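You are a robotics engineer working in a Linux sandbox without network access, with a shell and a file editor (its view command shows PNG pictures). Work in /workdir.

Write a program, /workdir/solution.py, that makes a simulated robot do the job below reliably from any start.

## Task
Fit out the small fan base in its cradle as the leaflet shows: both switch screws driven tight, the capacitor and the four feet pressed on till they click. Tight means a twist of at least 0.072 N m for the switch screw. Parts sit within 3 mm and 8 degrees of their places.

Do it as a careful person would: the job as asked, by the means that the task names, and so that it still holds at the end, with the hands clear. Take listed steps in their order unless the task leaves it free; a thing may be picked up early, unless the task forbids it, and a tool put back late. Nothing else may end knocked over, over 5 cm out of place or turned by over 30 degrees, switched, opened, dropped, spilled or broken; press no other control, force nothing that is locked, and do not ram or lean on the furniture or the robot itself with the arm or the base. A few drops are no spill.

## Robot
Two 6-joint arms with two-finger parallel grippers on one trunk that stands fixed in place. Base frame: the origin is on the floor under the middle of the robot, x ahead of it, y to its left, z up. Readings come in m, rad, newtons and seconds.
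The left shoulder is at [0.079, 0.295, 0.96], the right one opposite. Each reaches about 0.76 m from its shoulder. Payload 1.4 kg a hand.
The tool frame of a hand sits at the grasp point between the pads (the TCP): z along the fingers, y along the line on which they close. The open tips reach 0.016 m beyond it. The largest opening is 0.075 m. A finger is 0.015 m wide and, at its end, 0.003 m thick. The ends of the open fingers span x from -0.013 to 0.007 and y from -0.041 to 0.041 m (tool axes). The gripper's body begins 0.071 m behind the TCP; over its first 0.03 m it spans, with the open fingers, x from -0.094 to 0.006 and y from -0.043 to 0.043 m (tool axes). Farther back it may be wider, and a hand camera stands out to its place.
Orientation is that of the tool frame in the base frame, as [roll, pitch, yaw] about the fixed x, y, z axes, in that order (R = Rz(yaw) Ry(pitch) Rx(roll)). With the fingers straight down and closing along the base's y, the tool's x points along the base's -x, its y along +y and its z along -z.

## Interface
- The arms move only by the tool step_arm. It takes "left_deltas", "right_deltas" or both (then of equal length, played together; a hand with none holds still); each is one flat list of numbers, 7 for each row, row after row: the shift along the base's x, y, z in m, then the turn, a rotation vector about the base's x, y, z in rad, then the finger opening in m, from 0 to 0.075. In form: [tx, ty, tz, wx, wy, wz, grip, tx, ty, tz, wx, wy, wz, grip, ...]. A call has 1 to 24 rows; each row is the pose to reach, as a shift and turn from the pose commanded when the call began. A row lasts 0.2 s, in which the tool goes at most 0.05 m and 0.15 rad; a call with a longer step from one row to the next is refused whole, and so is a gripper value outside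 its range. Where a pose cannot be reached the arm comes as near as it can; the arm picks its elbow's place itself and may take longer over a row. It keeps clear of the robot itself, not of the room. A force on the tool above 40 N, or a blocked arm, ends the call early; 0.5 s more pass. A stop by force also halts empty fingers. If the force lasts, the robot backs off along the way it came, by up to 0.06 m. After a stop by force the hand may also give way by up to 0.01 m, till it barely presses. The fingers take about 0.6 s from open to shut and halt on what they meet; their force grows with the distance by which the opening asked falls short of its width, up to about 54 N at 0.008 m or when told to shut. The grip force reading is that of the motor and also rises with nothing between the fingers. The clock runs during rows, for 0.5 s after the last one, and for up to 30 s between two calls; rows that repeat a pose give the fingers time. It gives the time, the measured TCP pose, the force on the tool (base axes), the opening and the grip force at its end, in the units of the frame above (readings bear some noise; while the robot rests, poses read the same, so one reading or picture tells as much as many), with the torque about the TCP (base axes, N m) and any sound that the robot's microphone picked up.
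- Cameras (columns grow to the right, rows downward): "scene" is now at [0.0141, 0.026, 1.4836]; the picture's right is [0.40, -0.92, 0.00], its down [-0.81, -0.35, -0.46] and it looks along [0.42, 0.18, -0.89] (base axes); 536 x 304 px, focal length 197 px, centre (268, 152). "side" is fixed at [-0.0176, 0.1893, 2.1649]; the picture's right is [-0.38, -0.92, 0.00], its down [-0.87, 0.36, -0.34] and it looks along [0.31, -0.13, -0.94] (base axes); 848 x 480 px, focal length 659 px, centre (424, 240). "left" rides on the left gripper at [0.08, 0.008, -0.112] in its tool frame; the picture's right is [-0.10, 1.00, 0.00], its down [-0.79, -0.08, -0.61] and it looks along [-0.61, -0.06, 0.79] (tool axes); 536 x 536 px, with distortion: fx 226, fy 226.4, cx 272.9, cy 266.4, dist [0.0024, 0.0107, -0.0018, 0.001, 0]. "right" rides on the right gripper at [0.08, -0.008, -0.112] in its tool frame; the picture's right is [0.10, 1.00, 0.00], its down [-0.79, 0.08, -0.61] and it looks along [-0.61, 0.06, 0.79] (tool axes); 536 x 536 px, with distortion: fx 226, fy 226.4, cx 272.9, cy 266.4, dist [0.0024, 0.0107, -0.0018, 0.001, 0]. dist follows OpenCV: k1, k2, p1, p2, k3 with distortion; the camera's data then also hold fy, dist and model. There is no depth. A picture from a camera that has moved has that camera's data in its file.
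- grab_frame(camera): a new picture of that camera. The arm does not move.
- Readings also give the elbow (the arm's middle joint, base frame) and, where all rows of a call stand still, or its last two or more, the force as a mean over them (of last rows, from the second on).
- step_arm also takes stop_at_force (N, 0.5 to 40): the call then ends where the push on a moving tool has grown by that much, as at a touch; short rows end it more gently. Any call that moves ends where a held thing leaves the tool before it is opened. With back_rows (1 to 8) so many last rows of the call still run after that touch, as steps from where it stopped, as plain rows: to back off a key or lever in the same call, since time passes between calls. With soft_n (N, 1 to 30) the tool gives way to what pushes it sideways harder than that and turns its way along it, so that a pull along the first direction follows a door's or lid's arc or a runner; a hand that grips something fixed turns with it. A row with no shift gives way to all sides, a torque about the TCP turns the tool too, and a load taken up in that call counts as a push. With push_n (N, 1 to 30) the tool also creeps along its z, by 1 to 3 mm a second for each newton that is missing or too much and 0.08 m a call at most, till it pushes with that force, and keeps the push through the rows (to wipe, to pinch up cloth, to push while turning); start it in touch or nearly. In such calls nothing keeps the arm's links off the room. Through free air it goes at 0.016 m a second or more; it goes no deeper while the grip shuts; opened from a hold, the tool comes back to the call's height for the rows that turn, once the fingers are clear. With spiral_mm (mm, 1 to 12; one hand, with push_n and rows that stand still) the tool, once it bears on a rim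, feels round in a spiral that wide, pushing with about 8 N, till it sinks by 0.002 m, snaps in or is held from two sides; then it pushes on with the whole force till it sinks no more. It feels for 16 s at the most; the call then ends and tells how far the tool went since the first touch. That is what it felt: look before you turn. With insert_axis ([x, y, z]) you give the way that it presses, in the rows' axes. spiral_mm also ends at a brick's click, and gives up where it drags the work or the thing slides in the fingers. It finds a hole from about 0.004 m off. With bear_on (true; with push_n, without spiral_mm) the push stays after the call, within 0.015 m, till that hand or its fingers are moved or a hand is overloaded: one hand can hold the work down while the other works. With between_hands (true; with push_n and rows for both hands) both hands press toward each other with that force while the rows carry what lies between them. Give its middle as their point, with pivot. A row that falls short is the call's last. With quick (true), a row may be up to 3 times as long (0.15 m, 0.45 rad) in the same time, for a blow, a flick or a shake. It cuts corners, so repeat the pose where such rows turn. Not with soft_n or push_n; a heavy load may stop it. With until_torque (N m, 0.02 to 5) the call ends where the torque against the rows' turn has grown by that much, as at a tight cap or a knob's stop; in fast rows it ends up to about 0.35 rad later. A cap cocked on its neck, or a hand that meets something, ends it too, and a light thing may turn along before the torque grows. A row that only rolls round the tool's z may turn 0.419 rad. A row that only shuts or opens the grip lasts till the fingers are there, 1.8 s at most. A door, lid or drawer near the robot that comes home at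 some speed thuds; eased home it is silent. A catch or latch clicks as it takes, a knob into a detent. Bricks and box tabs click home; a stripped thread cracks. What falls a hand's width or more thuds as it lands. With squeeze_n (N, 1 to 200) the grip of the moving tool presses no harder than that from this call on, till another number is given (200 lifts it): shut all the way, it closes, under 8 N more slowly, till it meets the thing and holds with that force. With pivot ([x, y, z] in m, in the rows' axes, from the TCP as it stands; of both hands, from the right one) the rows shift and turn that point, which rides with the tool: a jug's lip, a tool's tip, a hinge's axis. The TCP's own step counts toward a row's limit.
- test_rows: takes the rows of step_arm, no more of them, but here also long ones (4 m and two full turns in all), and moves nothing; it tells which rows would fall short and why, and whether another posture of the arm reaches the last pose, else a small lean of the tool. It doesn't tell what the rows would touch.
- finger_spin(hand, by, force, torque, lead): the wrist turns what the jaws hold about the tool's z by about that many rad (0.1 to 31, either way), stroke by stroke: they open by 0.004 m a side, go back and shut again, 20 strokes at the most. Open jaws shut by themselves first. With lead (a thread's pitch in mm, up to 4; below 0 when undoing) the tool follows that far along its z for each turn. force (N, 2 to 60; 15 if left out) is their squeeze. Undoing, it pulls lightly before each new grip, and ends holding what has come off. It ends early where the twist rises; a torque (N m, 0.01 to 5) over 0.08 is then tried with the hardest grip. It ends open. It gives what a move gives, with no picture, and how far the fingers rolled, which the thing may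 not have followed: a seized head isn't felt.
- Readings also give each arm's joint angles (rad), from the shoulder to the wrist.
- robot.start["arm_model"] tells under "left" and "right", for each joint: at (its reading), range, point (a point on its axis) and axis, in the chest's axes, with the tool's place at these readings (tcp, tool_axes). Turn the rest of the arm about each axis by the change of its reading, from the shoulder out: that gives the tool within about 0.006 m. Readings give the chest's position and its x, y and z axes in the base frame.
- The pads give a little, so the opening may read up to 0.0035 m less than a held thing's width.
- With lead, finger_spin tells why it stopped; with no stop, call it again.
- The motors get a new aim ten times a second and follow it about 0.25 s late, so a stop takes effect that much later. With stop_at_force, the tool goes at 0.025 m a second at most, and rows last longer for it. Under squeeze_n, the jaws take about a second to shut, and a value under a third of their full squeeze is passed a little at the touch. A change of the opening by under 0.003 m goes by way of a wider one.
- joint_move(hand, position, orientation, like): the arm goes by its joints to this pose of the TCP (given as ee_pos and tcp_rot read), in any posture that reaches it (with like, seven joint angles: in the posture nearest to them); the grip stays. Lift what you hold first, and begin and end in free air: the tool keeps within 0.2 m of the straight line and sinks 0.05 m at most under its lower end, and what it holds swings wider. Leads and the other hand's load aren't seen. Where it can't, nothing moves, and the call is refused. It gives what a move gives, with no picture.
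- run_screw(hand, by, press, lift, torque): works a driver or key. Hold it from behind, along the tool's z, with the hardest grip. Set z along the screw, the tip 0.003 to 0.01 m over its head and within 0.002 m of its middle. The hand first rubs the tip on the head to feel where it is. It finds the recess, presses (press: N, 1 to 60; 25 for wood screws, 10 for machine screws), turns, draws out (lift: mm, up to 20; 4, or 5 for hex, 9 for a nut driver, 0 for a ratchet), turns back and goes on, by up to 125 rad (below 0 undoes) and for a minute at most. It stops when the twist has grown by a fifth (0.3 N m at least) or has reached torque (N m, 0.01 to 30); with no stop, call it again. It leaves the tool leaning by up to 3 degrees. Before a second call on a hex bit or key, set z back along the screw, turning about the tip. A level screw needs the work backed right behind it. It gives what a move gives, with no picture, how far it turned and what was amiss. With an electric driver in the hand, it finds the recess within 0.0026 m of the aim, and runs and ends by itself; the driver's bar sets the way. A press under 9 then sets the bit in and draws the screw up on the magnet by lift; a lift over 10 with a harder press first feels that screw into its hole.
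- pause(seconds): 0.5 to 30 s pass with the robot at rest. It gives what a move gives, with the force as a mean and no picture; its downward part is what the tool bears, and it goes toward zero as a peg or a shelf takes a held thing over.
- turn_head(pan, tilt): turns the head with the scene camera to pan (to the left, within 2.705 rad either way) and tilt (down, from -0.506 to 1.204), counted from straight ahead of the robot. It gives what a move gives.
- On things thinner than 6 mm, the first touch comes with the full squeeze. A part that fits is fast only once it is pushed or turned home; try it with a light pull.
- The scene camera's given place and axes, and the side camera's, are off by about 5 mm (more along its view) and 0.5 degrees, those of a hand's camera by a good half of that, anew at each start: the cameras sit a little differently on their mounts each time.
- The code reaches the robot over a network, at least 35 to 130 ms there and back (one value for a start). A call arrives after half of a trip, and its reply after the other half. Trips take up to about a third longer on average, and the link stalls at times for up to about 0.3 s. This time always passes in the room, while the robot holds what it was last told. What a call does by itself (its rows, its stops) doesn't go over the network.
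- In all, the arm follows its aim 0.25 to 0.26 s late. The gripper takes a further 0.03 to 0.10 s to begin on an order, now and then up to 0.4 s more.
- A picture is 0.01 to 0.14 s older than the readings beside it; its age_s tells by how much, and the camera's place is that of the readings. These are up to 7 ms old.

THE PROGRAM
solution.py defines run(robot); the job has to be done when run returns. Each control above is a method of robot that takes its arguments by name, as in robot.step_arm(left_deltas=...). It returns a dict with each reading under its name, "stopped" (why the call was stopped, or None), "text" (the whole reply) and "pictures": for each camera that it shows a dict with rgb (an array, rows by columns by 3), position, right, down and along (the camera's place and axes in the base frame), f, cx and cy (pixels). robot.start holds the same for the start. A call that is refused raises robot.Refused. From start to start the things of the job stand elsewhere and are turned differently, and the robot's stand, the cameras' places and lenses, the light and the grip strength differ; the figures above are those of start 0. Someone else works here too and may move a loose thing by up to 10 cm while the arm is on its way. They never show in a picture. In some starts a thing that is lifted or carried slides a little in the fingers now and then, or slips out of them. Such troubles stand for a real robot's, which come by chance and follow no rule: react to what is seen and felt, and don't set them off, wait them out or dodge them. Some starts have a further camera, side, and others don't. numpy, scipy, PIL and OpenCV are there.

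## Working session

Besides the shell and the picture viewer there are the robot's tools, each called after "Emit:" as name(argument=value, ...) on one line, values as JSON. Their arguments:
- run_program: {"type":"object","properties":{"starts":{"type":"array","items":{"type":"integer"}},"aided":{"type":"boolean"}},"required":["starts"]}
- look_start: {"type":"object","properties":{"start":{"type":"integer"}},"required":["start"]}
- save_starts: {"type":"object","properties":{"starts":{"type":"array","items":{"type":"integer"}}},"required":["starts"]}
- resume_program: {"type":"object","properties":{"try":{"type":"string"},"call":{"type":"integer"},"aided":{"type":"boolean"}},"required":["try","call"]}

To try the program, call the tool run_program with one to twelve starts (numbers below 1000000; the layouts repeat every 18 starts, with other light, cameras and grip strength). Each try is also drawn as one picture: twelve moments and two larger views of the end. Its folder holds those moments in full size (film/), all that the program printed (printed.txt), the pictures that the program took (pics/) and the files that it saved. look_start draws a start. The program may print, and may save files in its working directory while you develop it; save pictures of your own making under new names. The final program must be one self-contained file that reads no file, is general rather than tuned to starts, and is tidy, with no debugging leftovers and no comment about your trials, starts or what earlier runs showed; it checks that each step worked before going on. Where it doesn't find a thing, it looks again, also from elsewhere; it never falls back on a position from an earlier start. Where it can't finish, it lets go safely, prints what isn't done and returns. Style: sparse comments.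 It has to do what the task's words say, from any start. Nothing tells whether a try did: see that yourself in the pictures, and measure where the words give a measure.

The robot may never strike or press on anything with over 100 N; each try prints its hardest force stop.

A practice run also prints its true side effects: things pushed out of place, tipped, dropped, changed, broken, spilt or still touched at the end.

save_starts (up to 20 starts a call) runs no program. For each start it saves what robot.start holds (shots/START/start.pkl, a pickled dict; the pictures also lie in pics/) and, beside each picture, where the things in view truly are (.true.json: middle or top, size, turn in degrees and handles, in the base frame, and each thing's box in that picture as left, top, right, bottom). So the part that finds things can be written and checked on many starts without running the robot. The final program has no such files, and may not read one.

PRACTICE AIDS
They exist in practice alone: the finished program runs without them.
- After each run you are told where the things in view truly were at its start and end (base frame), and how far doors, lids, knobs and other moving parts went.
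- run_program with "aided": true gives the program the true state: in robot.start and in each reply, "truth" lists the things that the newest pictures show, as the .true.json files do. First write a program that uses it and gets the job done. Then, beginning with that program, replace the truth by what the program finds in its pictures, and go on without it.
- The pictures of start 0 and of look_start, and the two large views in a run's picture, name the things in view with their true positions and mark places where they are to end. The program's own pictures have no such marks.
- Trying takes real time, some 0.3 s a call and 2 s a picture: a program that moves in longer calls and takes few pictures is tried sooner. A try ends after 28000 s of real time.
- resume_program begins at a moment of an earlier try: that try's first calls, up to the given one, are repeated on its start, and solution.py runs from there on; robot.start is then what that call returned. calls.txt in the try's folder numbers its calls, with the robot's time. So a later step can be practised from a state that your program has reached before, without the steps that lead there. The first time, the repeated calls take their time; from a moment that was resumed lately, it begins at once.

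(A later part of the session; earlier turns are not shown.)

```bash
cd /workdir; wc -l src/*.py; cat build.sh; cat tmp/e.py; ls runs
```

```text
  222 src/arm.py
   31 src/devarm.py
   64 src/devlog.py
  242 src/find.py
   51 src/hand.py
  202 src/handle.py
  137 src/kin.py
   83 src/kinds.py
  108 src/parts.py
  100 src/plan.py
  153 src/see.py
  106 src/shape.py
  194 src/world.py
 1693 total
#!/bin/bash
cd /workdir; cat src/{kin,shape,see,parts,hand,kinds,arm,world}.py $(ls src/{find,plan,handle,screw,job}.py 2>/dev/null) "$@" > solution.py; python -c "import ast;ast.parse(open('solution.py').read())"
def run(robot):
    robot=Spy(robot)
    try:
        W=Bench(robot);survey(W);checkpoint(W,'survey')
        say([(t.name,t.rest) for t in W.things],W.base[:2,3]*1e3,[a.sure is not None for a in W.arms])
        for i,seat in enumerate(SEATS[:5]):
            fit_part(W,seat);checkpoint(W,str(i))
    except Exception: traceback.print_exc()
    finish(robot)
002_start1
003_start0
004_start9
005_start14
005_start16
005_start5
005_start9
006_start14
006_start16
006_start2
006_start3
006_start9
007_start3
008_start0
008_start1
008_start2
008_start3
008_start4
008_start5
008_start6
008_start7
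008_start8
009_start10
009_start11
009_start12
009_start13
009_start14
009_start15
009_start16
009_start17
009_start9
```

```bash
cd /workdir; cat src/kin.py src/shape.py src/see.py
```

```text
import copy
import functools
import math

import numpy as np
import cv2
from scipy import ndimage
from scipy.linalg import block_diag
from scipy.spatial import ConvexHull
from scipy.spatial.distance import cdist
from scipy.spatial.transform import Rotation

EX, EY, EZ = np.eye(3)
HANDS = ('left', 'right')


def rot(v):
    return cv2.Rodrigues(np.array(v, float))[0]


def rotvec(R):
    return Rotation.from_matrix(R).as_rotvec()


def pose(R=None, p=(0, 0, 0)):
    T = np.eye(4)
    if R is not None:
        T[:3, :3] = R
    T[:3, 3] = p
    return T


def inv(T):
    return pose(T[:3, :3].T, -T[:3, :3].T @ T[:3, 3])


def apply(T, pts):
    return np.asarray(pts, float) @ T[:3, :3].T + T[:3, 3]


def unit(v):
    v = np.asarray(v, float)
    return v / (np.linalg.norm(v) + 1e-12)


def wrap(a, period=2 * math.pi):
    return (a + period / 2) % period - period / 2


def yaw_of(T):
    return math.atan2(T[1, 0], T[0, 0])


def flat(x, y, z, yaw=0.0):
    return pose(rot(EZ * yaw), (x, y, z))


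def shifted(T, d):
    return pose(T[:3, :3], T[:3, 3] + np.asarray(d, float))


def between(A, B, s):
    return pose(rot(s * rotvec(B[:3, :3] @ A[:3, :3].T)) @ A[:3, :3], A[:3, 3] + s * (B[:3, 3] - A[:3, 3]))


def twist(x):
    return pose(rot(x[3:]), x[:3])


def untwist(T):
    return np.r_[T[:3, 3], rotvec(T[:3, :3])]


def adjoint(T):
    R = T[:3, :3]
    return np.block([[R, np.cross(T[:3, 3], R.T).T], [np.zeros((3, 3)), R]])


class Chain:
    """One arm's joints, unwound to their zero readings, in the base frame."""

    def __init__(self, start, hand):
        m = start['arm_model'][hand]
        keep = [0, 1, 3, 4, 5, 6]
        P = np.array(m['point'], float)[keep]
        A = np.array(m['axis'], float)[keep]
        T = pose(np.array(m['tool_axes'], float).T, m['tcp'])
        for i, a in enumerate(np.array(m['at'])[keep]):
            R = rot(-unit(A[i]) * a)
            M = pose(R, P[i] - R @ P[i])
            P[i + 1:], A[i + 1:], T = apply(M, P[i + 1:]), A[i + 1:] @ R.T, M @ T
        up = np.array([0, 0, round(start['chest position'][2], 3)])
        self.P, self.A = np.round(P, 3) + up, np.round(A)
        self.home = pose(np.round(T[:3, :3]), np.round(T[:3, 3], 4) + up)
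        self.lo, self.hi = np.array(m['range'], float)[keep].T
        self.side = 1 if hand == 'left' else -1
        self.wrist = np.array([self.P[3, 0], self.P[0, 1], self.P[4, 2]])
        self.wrist_in_tool = apply(inv(self.home), self.wrist)

    def frames(self, q):
        M, out = np.eye(4), []
        for p, a, x in zip(self.P, self.A, q):
            R = rot(a * x)
            M = M @ pose(R, p - R @ p)
            out.append(M)
        return out

    def fk(self, q):
        return self.frames(q)[-1] @ self.home

    def jacobian(self, q):
        F = self.frames(q)
        tip = (F[-1] @ self.home)[:3, 3]
        ax = np.array([M[:3, :3] @ a for M, a in zip(F, self.A)])
        at = np.array([apply(M, p) for M, p in zip(F, self.P)])
        return np.vstack([np.cross(ax, tip - at).T, ax.T])

    def ik(self, T):
        """Elbow-up joint angles for tool poses, and the room left to the nearest limit (below 0: out of reach)."""
        R = T[..., :3, :3]
        W = R @ self.wrist_in_tool + T[..., :3, 3] - self.P[0]
        az = np.arctan2(W[..., 1], W[..., 0])
        cos, sin = np.cos(az)[..., None], np.sin(az)[..., None]
        ahead, aside, up = cos * R[..., 0, :] + sin * R[..., 1, :], cos * R[..., 1, :] - sin * R[..., 0, :], R[..., 2, :]
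        pitch = np.arctan2(ahead[..., 2], up[..., 2]) % (2 * math.pi)
        upper, fore = self.P[2] - self.P[1], self.P[3] - self.P[2]
        a, b, c = upper[2], math.hypot(fore[0], fore[2]), self.P[4, 2] - self.P[3, 2]
        r = np.hypot(W[..., 0], W[..., 1]) - (self.P[1, 0] - self.P[0, 0]) - c * np.sin(pitch)
        h = W[..., 2] + self.P[0, 2] - self.P[1, 2] - c * np.cos(pitch)
        d = np.hypot(r, h)
        bend = np.arccos(np.clip((d * d - a * a - b * b) / (2 * a * b), -1, 1))
        shoulder = np.arctan2(r, h) - np.arctan2(b * np.sin(bend), a + b * np.cos(bend))
        elbow = bend - math.atan2(fore[0], fore[2])
        S = (np.cos(pitch)[..., None] * ahead - np.sin(pitch)[..., None] * up) @ self.home[:3, :3].T
        swing = np.arccos(np.clip(-self.side * aside[..., 2], -1, 1))
        q = np.stack([az * self.A[0, 2], shoulder, elbow, pitch - shoulder - elbow, swing, np.arctan2(S[..., 2], S[..., 0])], -1)
        return q, np.minimum(np.minimum(q - self.lo, self.hi - q).min(-1), (a + b - d) * 20)


# ---------------------------------------------------------------- shapes (dimensions in mm)

MM = 1e-3


def rect(w, d, r=0.0, at=(0, 0)):
    if r <= 0:
        return np.array([[w, -d], [w, d], [-w, d], [-w, -d]]) / 2 + at
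    a = np.linspace(0, math.pi / 2, 5)
    arcs = [np.c_[sx * (w / 2 - r) + r * np.cos(a + k * math.pi / 2), sy * (d / 2 - r) + r * np.sin(a + k * math.pi / 2)]
            for k, (sx, sy) in enumerate([(1, 1), (-1, 1), (-1, -1), (1, -1)])]
    return np.vstack(arcs) + at


def disc(d, at=(0, 0), n=16):
    a = np.arange(n) * 2 * math.pi / n
    return np.c_[np.cos(a), np.sin(a)] * d / 2 * 2 / (1 + math.cos(math.pi / n)) + at


class Shape:
    """Convex solids, and points along the edges that a camera can see."""

    def __init__(self, step=2.0, tone=None):
        self.step, self.tone, self.solids, self.faces, self.rows = step, tone, [], [], []

    def edge(self, a, b, n1, n2, outline_only):
        """The face with the normal n1 lies to the left of the way from a to b."""
        k = max(1, round(np.linalg.norm(b - a) / self.step + 0.013))
        for s in (np.arange(k) + 0.5) / k:
            self.rows.append(np.r_[(a + s * (b - a)) * MM, unit(b - a), n1, n2, outline_only])

    def prism(self, low, z0, z1, high=None, T=None, edges='tbs', solid=True, inward=False):
        """edges: t, b, s for the top, bottom and sides; a capital takes them only where they form an outline."""
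        T = np.eye(4) if T is None else T
        high = low if high is None else high
        n = len(low)
        A, B = apply(T, np.c_[low, np.full(n, z0)]), apply(T, np.c_[high, np.full(n, z1)])
        A2, B2, up = np.roll(A, -1, 0), np.roll(B, -1, 0), T[:3, 2]
        N = np.cross(B2 - A, B - A2)
        N *= (-1 if inward else 1) / np.linalg.norm(N, axis=1)[:, None]
        for i in range(n):
            if 't' in edges.lower():
                self.edge(*(B[i], B2[i])[::-1 if inward else 1], up, N[i], 'T' in edges)
            if 'b' in edges.lower():
                self.edge(*(A2[i], A[i])[::-1 if inward else 1], -up, N[i], 'B' in edges)
            if 's' in edges.lower():
                self.edge(A[i], B[i], N[i - 1], N[i], 'S' in edges or N[i - 1] @ N[i] > 0.8)
        if solid:
            normals = np.vstack([N, up, -up])
            self.solids.append(np.c_[normals, np.sum(normals * np.vstack([A, B[0], A[0]]), 1) * MM])
            self.faces.append([np.array([A[i], A2[i], B2[i], B[i]]) * MM for i in range(n)] + [B * MM, A[::-1] * MM])
        return self

    def mark(self, poly, z, T=None):
        T = np.eye(4) if T is None else T
        A = apply(T, np.c_[poly, np.full(len(poly), z)])
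        for a, b in zip(A, np.roll(A, -1, 0)):
            self.edge(b, a, T[:3, 2], T[:3, 2], False)
        return self

    def done(self):
        E = np.array(self.rows).reshape(-1, 13)
        self.P, self.tan, self.n1, self.n2, self.outline = E[:, :3], E[:, 3:6], E[:, 6:9], E[:, 9:12], E[:, 12] > 0
        self.corners = [np.vstack(f[-2:]) for f in self.faces]
        self.hull = np.vstack(self.corners)
        balls = [np.r_[(c.max(0) + c.min(0)) / 2, np.linalg.norm(c - (c.max(0) + c.min(0)) / 2, axis=1).max()] for c in self.corners + [self.hull]]
        self.balls, self.ball = np.array(balls[:-1]), balls[-1]
        pts = np.vstack([self.hull, self.P])
        self.skin = pts[np.unique(np.round(pts / max(0.004, self.ball[3] / 7)), axis=0, return_index=True)[1]]
        return self

    def blocks(self, pts, eye, grow=0.0):
        """Which of the points are hidden from the eye."""
        hid = np.zeros(len(pts), bool)
        ray = eye - pts
        length = np.linalg.norm(ray, axis=1)
        ray = ray / length[:, None]
        for planes, ball in zip(self.solids, self.balls):
            to = ball[:3] - pts
            along = np.sum(to * ray, 1)
            near = np.nonzero((np.sum(to * to, 1) - np.maximum(along, 0) ** 2 < (ball[3] + 2 * abs(grow)) ** 2) & ~hid)[0]
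            if len(near):
                rate = ray[near] @ planes[:, :3].T
                t = (planes[:, 3] + grow - pts[near] @ planes[:, :3].T) / np.where(abs(rate) < 1e-9, 1e-9, rate)
                enter = np.where(rate <= -1e-9, t, 0).max(1).clip(0)
                leave = np.minimum(np.where(rate > -1e-9, t, 9).min(1), length[near])
                hid[near] = leave > enter
        return hid

    def seen(self, eye):
        ray = eye - self.P
        ray /= np.linalg.norm(ray, axis=1)[:, None]
        f1, f2 = np.sum(ray * self.n1, 1), np.sum(ray * self.n2, 1)
        idx = np.nonzero(np.where(self.outline, (f1 > 0) != (f2 > 0), np.maximum(f1, f2) > 0.05))[0]
        return idx[~self.blocks(self.P[idx] + ray[idx] * 4e-4, eye, -5e-5)]

    def depth(self, pts):
        """Signed distance of the points from the solids (never more than the true one)."""
        low, high = self.hull.min(0), self.hull.max(0)
        d = np.linalg.norm(np.maximum(np.maximum(low - pts, pts - high), 0), axis=1)
        near = d < 0.03
        close = pts[near].T
        d[near] = np.min([(planes[:, :3] @ close - planes[:, 3:]).max(0) for planes in self.solids], 0)
        return d


# ---------------------------------------------------------------- pictures

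class View:
    """A picture, its camera's pose T and the shapes that may hide things in it."""

    def __init__(self, pic):
        self.rgb = pic['rgb']
        self.f = np.array([pic['f'], pic.get('fy', pic['f'])], float)
        self.c = np.array([pic['cx'], pic['cy']], float)
        self.dist = np.array(pic.get('dist', np.zeros(5)), float)
        U, _, V = np.linalg.svd(np.array([pic['right'], pic['down'], pic['along']], float).T)
        self.told = pose(U @ V, pic['position'])
        self.T = self.told.copy()
        self.img = cv2.GaussianBlur(self.rgb.astype(np.float32), (0, 0), 0.6)
        self.img *= 170 / max(np.percentile(self.img, 90), 20)
        self.hiders = []

    def pixels(self, X):
        x, y = (X[:, :2] / np.maximum(X[:, 2:], 1e-3)).clip(-3, 3).T
        k1, k2, p1, p2, k3 = self.dist
        r = x * x + y * y
        g = 1 + r * (k1 + r * (k2 + r * k3))
        return np.c_[x * g + 2 * p1 * x * y + p2 * (r + 2 * x * x), y * g + p1 * (r + 2 * y * y) + 2 * p2 * x * y] * self.f + self.c

    def project(self, pts):
        return self.pixels(apply(inv(self.T), np.atleast_2d(pts)))

    def rays(self, uv):
        K = np.array([[self.f[0], 0, self.c[0]], [0, self.f[1], self.c[1]], [0, 0, 1]])
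        n = cv2.undistortPoints(np.asarray(uv, float).reshape(-1, 1, 2), K, self.dist)[:, 0]
        return np.c_[n, np.ones(len(n))] @ self.T[:3, :3].T

    def on_level(self, uv, z):
        d = self.rays(uv)
        return self.T[:3, 3] + d * ((z - self.T[2, 3]) / np.minimum(d[:, 2], -1e-3))[:, None]

    def inside(self, uv, rim=3):
        h, w = self.rgb.shape[:2]
        return (uv[:, 0] > rim) & (uv[:, 0] < w - 1 - rim) & (uv[:, 1] > rim) & (uv[:, 1] < h - 1 - rim)

    def hidden(self, pts, but=None):
        hid = np.zeros(len(pts), bool)
        for shape, T, grow in self.hiders:
            if T is not but:
                back = inv(T)
                hid |= shape.blocks(apply(back, pts), apply(back, self.T[:3, 3]), grow)
        return hid

    def colours(self, uv):
        uv = np.asarray(uv, np.float32)
        rows = uv.reshape(len(uv), -1, 2)
        out = cv2.remap(self.img, rows[..., 0], rows[..., 1], cv2.INTER_LINEAR, borderMode=cv2.BORDER_REPLICATE)
        return out.reshape(uv.shape[:-1] + (3,))

    def visible(self, shape, T):
        idx = shape.seen(apply(inv(T), self.T[:3, 3]))
        pts = apply(T, shape.P[idx])
        X = apply(inv(self.T), pts)
        ok = self.inside(self.pixels(X)) & (X[:, 2] > 0.01)
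        ok[ok] = ~self.hidden(pts[ok])
        return idx[ok]

    def contour(self, shape, T, idx):
        M = inv(self.T) @ T
        X = apply(M, shape.P[idx])
        uv = self.pixels(X)
        t = self.pixels(X + shape.tan[idx] @ M[:3, :3].T * 1e-4) - uv
        t /= np.linalg.norm(t, axis=1)[:, None] + 1e-12
        facing = np.sum(X * (shape.n1[idx] @ M[:3, :3].T), 1) < 0
        return X, uv, t[:, ::-1] * (-1, 1) * np.where(facing, 1, -1)[:, None]

    def edges(self, uv, n, reach, tone=None):
        """For each point the offset along its normal to the likeliest edge, and that edge's contrast."""
        s = np.arange(-math.ceil(reach * 2) - 2, math.ceil(reach * 2) + 3) * 0.5
        line = uv[:, None] + n[:, None] * s[:, None]
        t = (n[:, ::-1] * (1, -1))[:, None]
        c = (self.colours(line) + self.colours(line + t * 0.8) + self.colours(line - t * 0.8)) / 3
        fall = c[:, :-2] - c[:, 2:]
        g = np.linalg.norm(fall, axis=2)
        mid, s = g[:, 1:-1], s[2:-2]
        score = np.sqrt(mid) * ((mid >= g[:, :-2]) & (mid > g[:, 2:])) * np.exp(-0.7 * (s / reach) ** 2)
        if tone is not None:
            score *= fall[:, 1:-1] @ tone > 0
        k, i = score.argmax(1), np.arange(len(uv))
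        a, b, c = g[i, k], g[i, k + 1], g[i, k + 2]
        return s[k] + 0.25 * (a - c) / np.minimum(a - 2 * b + c, -1e-6), b * (score[i, k] > 0)


class Fit:
    def __init__(self, T, info, share, count):
        self.T, self.info, self.share, self.count = T, info, share, count


def fit_edges(shape, T, views, sigma, reaches=(5, 3, 2, 1.5, 1.5), prior=None):
    """Move a shape onto the pictures' edges. sigma: how far it may stray from the prior, in its own axes."""
    prior = T if prior is None else prior
    shapes = shape if isinstance(shape, list) else [shape] * len(views)
    stiff = np.diag(1 / np.square(sigma)) if np.ndim(sigma) == 1 else sigma
    info, share, count, seen = np.zeros((6, 6)), 0.0, 0, None
    for turn, reach in enumerate(reaches):
        if turn % 2 == 0:
            seen = [v.visible(s, T) for v, s in zip(views, shapes)]
        J, r, g = [], [], []
        for v, shape, idx in zip(views, shapes, seen):
            if len(idx):
                X, uv, n = v.contour(shape, T, idx)
                off, contrast = v.edges(uv, n, reach, shape.tone)
                m = n * v.f / X[:, 2:]
                m = np.c_[m, -np.sum(m * X[:, :2], 1) / X[:, 2]] @ v.T[:3, :3].T @ T[:3, :3]
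                J.append(np.c_[m, np.cross(shape.P[idx], m)])
                r.append(off)
                g.append(contrast)
        if not J:
            return Fit(T, info, 0.0, 0)
        J, r, g = np.vstack(J), np.concatenate(r), np.concatenate(g)
        trust = np.clip((g - 3) / 20, 0, 1)
        x, away = np.zeros(6), untwist(inv(prior) @ T)
        for scale in (0.6 * reach, 0.35 * reach, 0.25 * reach):
            w = trust / (1 + ((r - J @ x) / scale) ** 2) ** 2 / max(0.6, 0.3 * reach) ** 2
            info = J.T @ (J * w[:, None])
            x = np.linalg.solve(info + stiff, J.T @ (w * r) - stiff @ away)
        T = T @ twist(x)
        count = len(r)
        share = float(np.mean((abs(r - J @ x) < 0.8) & (g > 6)))
    return Fit(T, info, share, count)


def swing_to_match(shape, T, view, span, rolls=(0.0,)):
    """Turn the camera so that the shape's edges lie on the picture's; the search covers span pixels either way."""
    img = cv2.GaussianBlur(view.img, (0, 0), 1.0)
    gx, gy = cv2.Sobel(img, cv2.CV_32F, 1, 0, scale=0.125), cv2.Sobel(img, cv2.CV_32F, 0, 1, scale=0.125)
    maps = []
    for a in np.arange(8) * math.pi / 8:
        along = np.linalg.norm(gx * math.cos(a) + gy * math.sin(a), axis=2)
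        across = np.linalg.norm(gy * math.cos(a) - gx * math.sin(a), axis=2)
        maps.append(cv2.GaussianBlur(np.clip(along - across, 0, 12), (0, 0), 1.2))
    maps = np.pad(np.array(maps), ((0, 0), (1, 1), (1, 1)))
    idx = view.visible(shape, T)
    if len(idx) < 20:
        return view.T
    idx = idx[::max(1, len(idx) // 250)]
    X, uv, n = view.contour(shape, T, idx)
    kind = np.round(np.arctan2(n[:, 1], n[:, 0]) * 8 / math.pi).astype(int) % 8
    aim = unit(X.mean(0))
    a = unit(np.cross(aim, EY))
    steps = np.arange(-span, span + 1, 2.5) / view.f[0]
    turns = np.array([i * a + j * np.cross(aim, a) + r * aim for i in steps for j in steps for r in rolls])
    R = Rotation.from_rotvec(turns).as_matrix()
    px = np.round(view.pixels(np.einsum('kij,nj->kni', R, X).reshape(-1, 3))).astype(int).reshape(len(R), -1, 2) + 1
    score = maps[kind, px[..., 1].clip(0, maps.shape[1] - 1), px[..., 0].clip(0, maps.shape[2] - 1)].sum(1)
    return view.T @ pose(R[score.argmax()].T)
```

```bash
cd /workdir; cat src/parts.py src/hand.py src/kinds.py
```

```text
# ---------------------------------------------------------------- the things of the job

TABLE = 0.74
FLOOR, BOSS, POST, RIM = 39.0, 53.35, 76.75, 80.0
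POSTS = [(x, y) for x in (56, -56) for y in (81, -81)]


def base_shape():
    s = Shape(3.0, np.array([-0.8, 1, 1]))
    outer, inner = rect(150, 200, 24.6), rect(144.6, 194.6, 21.9)
    s.prism(outer, 36, RIM, edges='t', solid=False).prism(inner, FLOOR, RIM, edges='t', solid=False, inward=True)
    s.rows = [r for r in s.rows if r[0] < 0.06 or abs(r[1]) > 0.01]
    for k in range(len(outer)):
        s.prism(np.array([inner[k - 1], outer[k - 1], outer[k], inner[k]]), 36, RIM, edges='')
    s.step = 2.0
    for at in POSTS:
        s.prism(disc(14, at), FLOOR, POST, edges='t').mark(disc(6.3, at, 12), POST)
    for y in (-1, 1):
        s.prism(rect(14, 23.1, 3.3, (-34, y * 56.4)), FLOOR, BOSS, edges='t').mark(disc(4.85, (-34, y * 61), 12), BOSS)
    for y in (-33, -11, 11, 33):
        s.mark(rect(20.35, 16.3, 0, (-34, y)), FLOOR)
    return s.mark(disc(23.35, (44, 0), 24), FLOOR).done()


def holes(s, d, y, z):
    return s.mark(disc(d, (0, y), 12), z).mark(disc(d, (0, -y), 12), z)


def key_shape():
    s = Shape(1.5).prism(rect(20.2, 16.2), 1.5, 12.5, edges='bs').prism(rect(23, 19), 12.5, 14.5)
    return s.prism(rect(13.7, 11.7), 14.5, 26).done()


def switch_shape():
    s = Shape(2).prism(rect(27.3, 91.5), 0.2, 15.6).prism(rect(18.2, 138, 3), 0, 3, edges='tB')
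    return holes(holes(s, 5.85, 61, 3), 4.55, 50.5, 3).prism(rect(1.5, 72), 15.6, 22, edges='').done()


def weight_shape():
    return holes(Shape(2).prism(rect(34, 44, 4.2), 0, 18), 5.65, 12, 18).done()


def terminal_shape():
    s = holes(Shape(1.5).prism(rect(15.9, 32, 2.2), 0, 13.8), 4.65, 8, 13.8)
    for at in [(x, y) for x in (-4, 4) for y in (-13, 0, 13)]:
        s.mark(disc(3.55, at, 8), 14.8)
    return s.done()


def grommet_shape():
    s = Shape(1.5).prism(rect(3.3, 13.8), 4, 14.6, edges='ts')
    for x in (-4.15, 4.15):
        s.prism(rect(5, 22, 0, (x, 0)), 0, 14.6)
    s.rows = [r for r in s.rows if abs(r[0]) > 0.00166 or abs(r[1]) > 0.00689]
    return s.done()


def capacitor_shape():
    s = holes(Shape(2).prism(rect(18, 64, 3.9), 0, 4), 4.6, 27, 4)
    can = disc(24, n=24)
    for side in (-1, 1):
        T = pose(rot(EX * side * math.pi / 2), (0, 0, 14.5))
        s.prism(can, 0, 20, T=T, edges='S').prism(can, 20, 21, disc(22, n=24), T=T, edges='tB')
        for y in (13.5, 16):
            first = len(s.rows)
            s.prism(disc(24.1, n=24), y - 1, y, T=T, edges='t', solid=False)
            for r in s.rows[first:]:
                r[6:9] = r[9:12]
    return s.done()


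def turned(step, profile, n=24):
    """A round thing from (height, diameter) pairs."""
    s = Shape(step)
    for (z0, d0), (z1, d1) in zip(profile, profile[1:]):
        if z1 > z0:
            s.prism(disc(d0, n=n), z0, z1, disc(d1, n=n), edges='tBS' if z1 == profile[-1][0] else 'TBS')
    return s.done()


def plate_shape():
    s = Shape(4).prism(rect(143.2, 193.1, 21), 0, 3.2, edges='TB')
    s.step = 2
    for at in POSTS:
        s.mark(disc(7.5, at, 12), 3.2)
    return s.prism(rect(12, 40), 3.2, 12.4).done()


def cradle_shape():
    s = Shape().prism(rect(186, 238), 0, 8, edges='').prism(rect(140, 190, 20), 8, FLOOR, edges='')
    for k in (-1, 1):
        s.prism(rect(50, 10, 0, (0, k * 107.5)), 8, 54, edges='')
        for y in (-58, 58):
            s.prism(rect(10, 34, 0, (k * 82.5, y)), 8, 54, edges='')
    for x, y, apart, top in ((18, -47, 27, 48), (6, 8, 8, 49), (18, 55, 12, 52), (-34, 0, 50.5, 62)):
        for k in (-1, 1):
            s.prism(rect(4, 4, 0, (x, y + k * apart)), FLOOR, top, edges='')
    return s.done()


BASE, CRADLE = base_shape(), cradle_shape()
DRIVER = turned(2, [(0, 1.5), (5, 5), (55, 5), (55, 15), (61, 23), (128, 23), (131, 19)], 16)
TOOL_BLOCK = Shape(2).prism(rect(60, 60), 0, 46).mark(disc(7, n=10), 46).done()
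PARTS_BLOCK = Shape(4).prism(rect(80, 135), 0, 20).done()
FOOT = turned(1.5, [(0, 6), (11.5, 6), (11.5, 20), (21, 20), (24, 16.5)])
SCREW = turned(1, [(0, 5), (12, 5), (12, 9), (14.3, 9), (16, 7)], 16)


# ---------------------------------------------------------------- the hand

DOWN = np.diag([-1.0, 1, -1])
# height along the tool, front and back edge of the pad, thickness
FINGER = np.array([[-60, 10, -58, 23], [-36, 7.7, -41.9, 15.9], [-6, 4.8, -22.5, 7], [11, 6.3, -10.2, 3.4], [16, 5.75, -4.3, 2.5]])


def finger_cut(level, y):
    _, front, back, thick = level
    cut = np.array([[front, 0], [front, thick], [back, min(thick, 4)], [back, 0]])
    return (cut + (0, abs(y)))[::1 if y > 0 else -1] * (1, 1 if y > 0 else -1)


def finger_outline(gap):
    s = Shape(1.5, -np.ones(3))
    for y in (-gap / 2 - 0.3, gap / 2 + 0.3):
        for a, b in zip(FINGER[1:], FINGER[2:]):
            s.prism(finger_cut(a, y), a[0], b[0], finger_cut(b, y), edges='ST' if b[0] == 16 else 'S')
    return s.done()


@functools.lru_cache(None)
def hand_shape(gap):
    s = Shape(1.5).prism(rect(104, 100, 0, (-43, 0)), -210, -68, edges='')
    for y in (-gap / 2 - 1e-3, gap / 2 + 1e-3):
        s.prism(rect(104, 26, 0, (-43, y + math.copysign(12, y))), -72, -58, edges='')
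        for a, b in zip(FINGER, FINGER[1:]):
            s.prism(finger_cut(a, y), a[0], b[0], finger_cut(b, y), edges='')
    return s.done()


@functools.lru_cache(None)
def hand_balls(gap, side):
    """The hand as balls (x, y, z, radius) in the tool frame."""
    out = []
    for i, z in enumerate(np.r_[16:-14:-3, -14:-61:-4.6]):
        front, back, thick = (np.interp(z, FINGER[:, 0], FINGER[:, k]) for k in (1, 2, 3))
        cut = [(front, 0), (front, thick), (back, min(thick, 4))] + [(back, 0), ((front + back) / 2, thick / 2 + 1.2)] * (i % 3 == 0)
        out += [(x, k * (gap / 2 + y), z, 0) for x, y in cut for k in (-1, 1)]
    out += [(x, y, -80, 10) for x in (-84, -58, -30, -2) for y in np.linspace(-1, 1, 5) * max(33, gap / 2 + 15)]
    out += [(-44, 0, -120, 36), (-44, 0, -160, 42), (-44, 0, -200, 45), (86, 8 * side, -120, 18)]
    out += [(x, x / 10 * side, -103 - x / 5, 8) for x in (15, 30, 45, 60)]
    return np.array(out, float) * MM


def pad_overlap(xz):
    """How far the points lie inside the pad's outline."""
    x, z = xz.T
    return np.min([16 - z, np.interp(z, FINGER[:, 0], FINGER[:, 1]) - x, (x - np.interp(z, FINGER[:, 0], FINGER[:, 2])) * 0.8, z + 14], 0)


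# ---------------------------------------------------------------- how the parts look, lie and can be held

BENCH, MAT, GREY, RED, YELLOW, BLUE, GREEN, WOOD, TEAL = range(9)
# log(red / green) and log(blue / green) of each colour, less those of the bench top
HUES = np.array([[0, 0], [-0.3, 0.09], [-0.085, 0.17], [0.6, 0.2], [0.08, -0.6], [-0.4, 0.65], [-0.45, -0.22], [0.18, -0.1], [-0.8, 0.32]])


class Kind:
    """holds: (middle, closing axis, width, half the size of the faces held, cost). turns: how many turns about z leave it the same."""

    def __init__(self, shape, colour, shade, turns, holds=(), depths=(), tips=()):
        self.shape, self.colour, self.shade, self.holds, self.depths = shape, colour, shade, holds, depths
        self.turns = np.array([flat(0, 0, 0, 2 * math.pi * k / turns) for k in range(turns)])
        self.round = turns > 4
        self.middle = (shape.hull.max(0) + shape.hull.min(0)) / 2
        self.rests = [self.resting(rot(np.radians(tip))) for tip in ((0, 0, 0), *tips)]
        self.blob, self.give = shape.hull[ConvexHull(shape.hull).vertices], np.array([1.0, 0.015])

    def off_shade(self, shade):
        return max(0, abs(shade - self.shade) - 0.22) if self.colour == GREY else 0

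    def resting(self, R):
        at = R @ self.middle
        return pose(R, (-at[0], -at[1], -(self.shape.hull @ R[2]).min()))

    def grips(self):
        """The tool's poses in the part's frame, with the width held and a cost."""
        found, grid = [], np.array([(u, v) for u in np.linspace(-1, 1, 9) for v in np.linspace(-1, 1, 9)])
        for point, axis, width, size, cost in self.holds:
            balls, hand = hand_balls(round(width + 2), 0), hand_shape(round(width + 2))
            up = EZ if axis[2] == 0 else EY
            along = np.cross(axis, up)
            face = grid * size @ np.array([along, up])
            for angle in np.radians(np.arange(0, 360, 6)):
                z = rot(axis * angle) @ -up
                R = np.c_[np.cross(axis, z), axis, z]
                for aside, depth in ((a, d) for a in (-3, 0.7, 4) for d in self.depths):
                    at = np.array([aside - max(depth, 0) / 3, 0, 16 - depth])
                    inside = pad_overlap((face @ R + at)[:, ::2])
                    G = pose(R, (np.array(point) - R @ at) * MM)
                    if inside.max() > 1.9 and (self.shape.depth(apply(G, balls[:, :3])) - balls[:, 3]).min() > 0.0005 \
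                            and hand.depth(apply(inv(G), self.shape.skin)).min() > 0:
                        offset = np.average(face @ along, weights=inside.clip(0))
                        found.append((G, width * MM, cost + 2.5 * max(0, 1 - inside.max() / 5.5) ** 2 + (offset / 6) ** 2))
        return [np.array(column) for column in zip(*found)]


def flat_holds(point, width, size):
    return [(point, EZ * k, width, size, 1) for k in (-1, 1)]


SIDES = [(90, 0, 0), (0, 90, 0), (180, 0, 0)]
KEY = key_shape()
KEY_HOLDS = [((0, 0, 20.2), EY, 11.7, (6.8, 5.7), 0), ((0, 0, 20.2), EX, 13.7, (5.8, 5.7), 0),
             ((0, 0, 7), EY, 16.2, (10, 5.5), 1), ((0, 0, 7), EX, 20.2, (8, 5.5), 1)]
KEY_TIPS = [(83, 0, 0), (105, 0, 0), (0, 83, 0), (0, 109, 0), (180, 0, 0)]
KINDS = {name + ' key': Kind(KEY, colour, 0, 2, KEY_HOLDS, (-3, -1, 1, 3), KEY_TIPS)
         for name, colour in (('red', RED), ('white', GREY), ('yellow', YELLOW), ('blue', BLUE))}
KINDS.update({
    'switch': Kind(switch_shape(), GREY, -0.7, 2, [((0, y, 8), EX, 27.3, (9, 7.6), abs(y) / 40) for y in (0, -18, 18, -35, 35)]
                   + flat_holds((8, 0, 7.8), 15.6, (5, 15)), (-2, 1, 4), [(0, 90, 0), (0, 155, 0)]),
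    'screw': Kind(SCREW, GREY, -0.15, 24, [((0, 0, 13.2), EY, 9, (0, 1.1), 0)], (1, 2, 3.5, 5), [(0, 80, 0), (0, 180, 0)]),
    'capacitor': Kind(capacitor_shape(), GREY, 0.1, 2, [((0, 0, 14.5), EX, 24, (15, 0), 0), ((0, 0, 16), EY, 42, (7, 8), 0)],
                      (-2, 1, 4, 6), [(0, 102, 0)]),
    'terminal': Kind(terminal_shape(), GREEN, 0, 2, [((0, 0, 7), EY, 32, (5.7, 6.8), 0), ((0, 0, 7), EX, 15.9, (13.8, 6.8), 0)]
                     + flat_holds((0, 0, 7.4), 14.8, (5, 13)), (-3, 0, 3), SIDES),
    'weight': Kind(weight_shape(), GREY, -0.6, 2, [((0, 0, 9), EY, 44, (12.8, 9), 0), ((0, 0, 9), EX, 34, (17.8, 9), 0)]
                   + flat_holds((0, 0, 9), 18, (17, 22)), (-5, -2, 2), SIDES[:2]),
    'grommet': Kind(grommet_shape(), GREY, -1.1, 2, [((0, 0, 7.3), EX, 13.3, (11, 7.3), 0), ((0, 0, 7.3), EY, 22, (6.6, 7.3), 0)]
                    + flat_holds((0, 0, 7.3), 14.6, (6.6, 11)), (-4, -2, 0, 3), SIDES),
    'plate': Kind(plate_shape(), GREY, -0.7, 2, [((0, 0, 7.8), EX, 12, (20, 4.6), 0), ((0, 0, 7.8), EY, 40, (6, 4.6), 0.3)], (-2, -0.5, 1, 2.5)),
    'foot': Kind(FOOT, GREY, -0.2, 24, [((0, 0, 16.2), EY, 20, (0, 4.7), 0)], (-2, -0.5, 1, 2.5, 6), [(0, 58.7, 0), (0, 90, 0), (0, 180, 0)]),
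    'driver': Kind(DRIVER, YELLOW, 0, 24, [((0, 0, z), EY, 23, (0, 12), 0) for z in (115, 95)], (12,), [(0, 96, 0)]),
    'parts block': Kind(PARTS_BLOCK, WOOD, 0, 2),
    'tool block': Kind(TOOL_BLOCK, WOOD, 0, 4),
})
KINDS['driver'].blob, KINDS['driver'].give = DRIVER.hull[DRIVER.hull[:, 2] > 0.054], np.array([1.0, 0.04])
KINDS['driver'].rests[0][2, 3] = 0.0055
KINDS['plate'].rests[0][2, 3], KINDS['plate'].give = 0.010, np.array([4.0, 0.08])
NUMBER = {'screw': 2, 'foot': 4}
```

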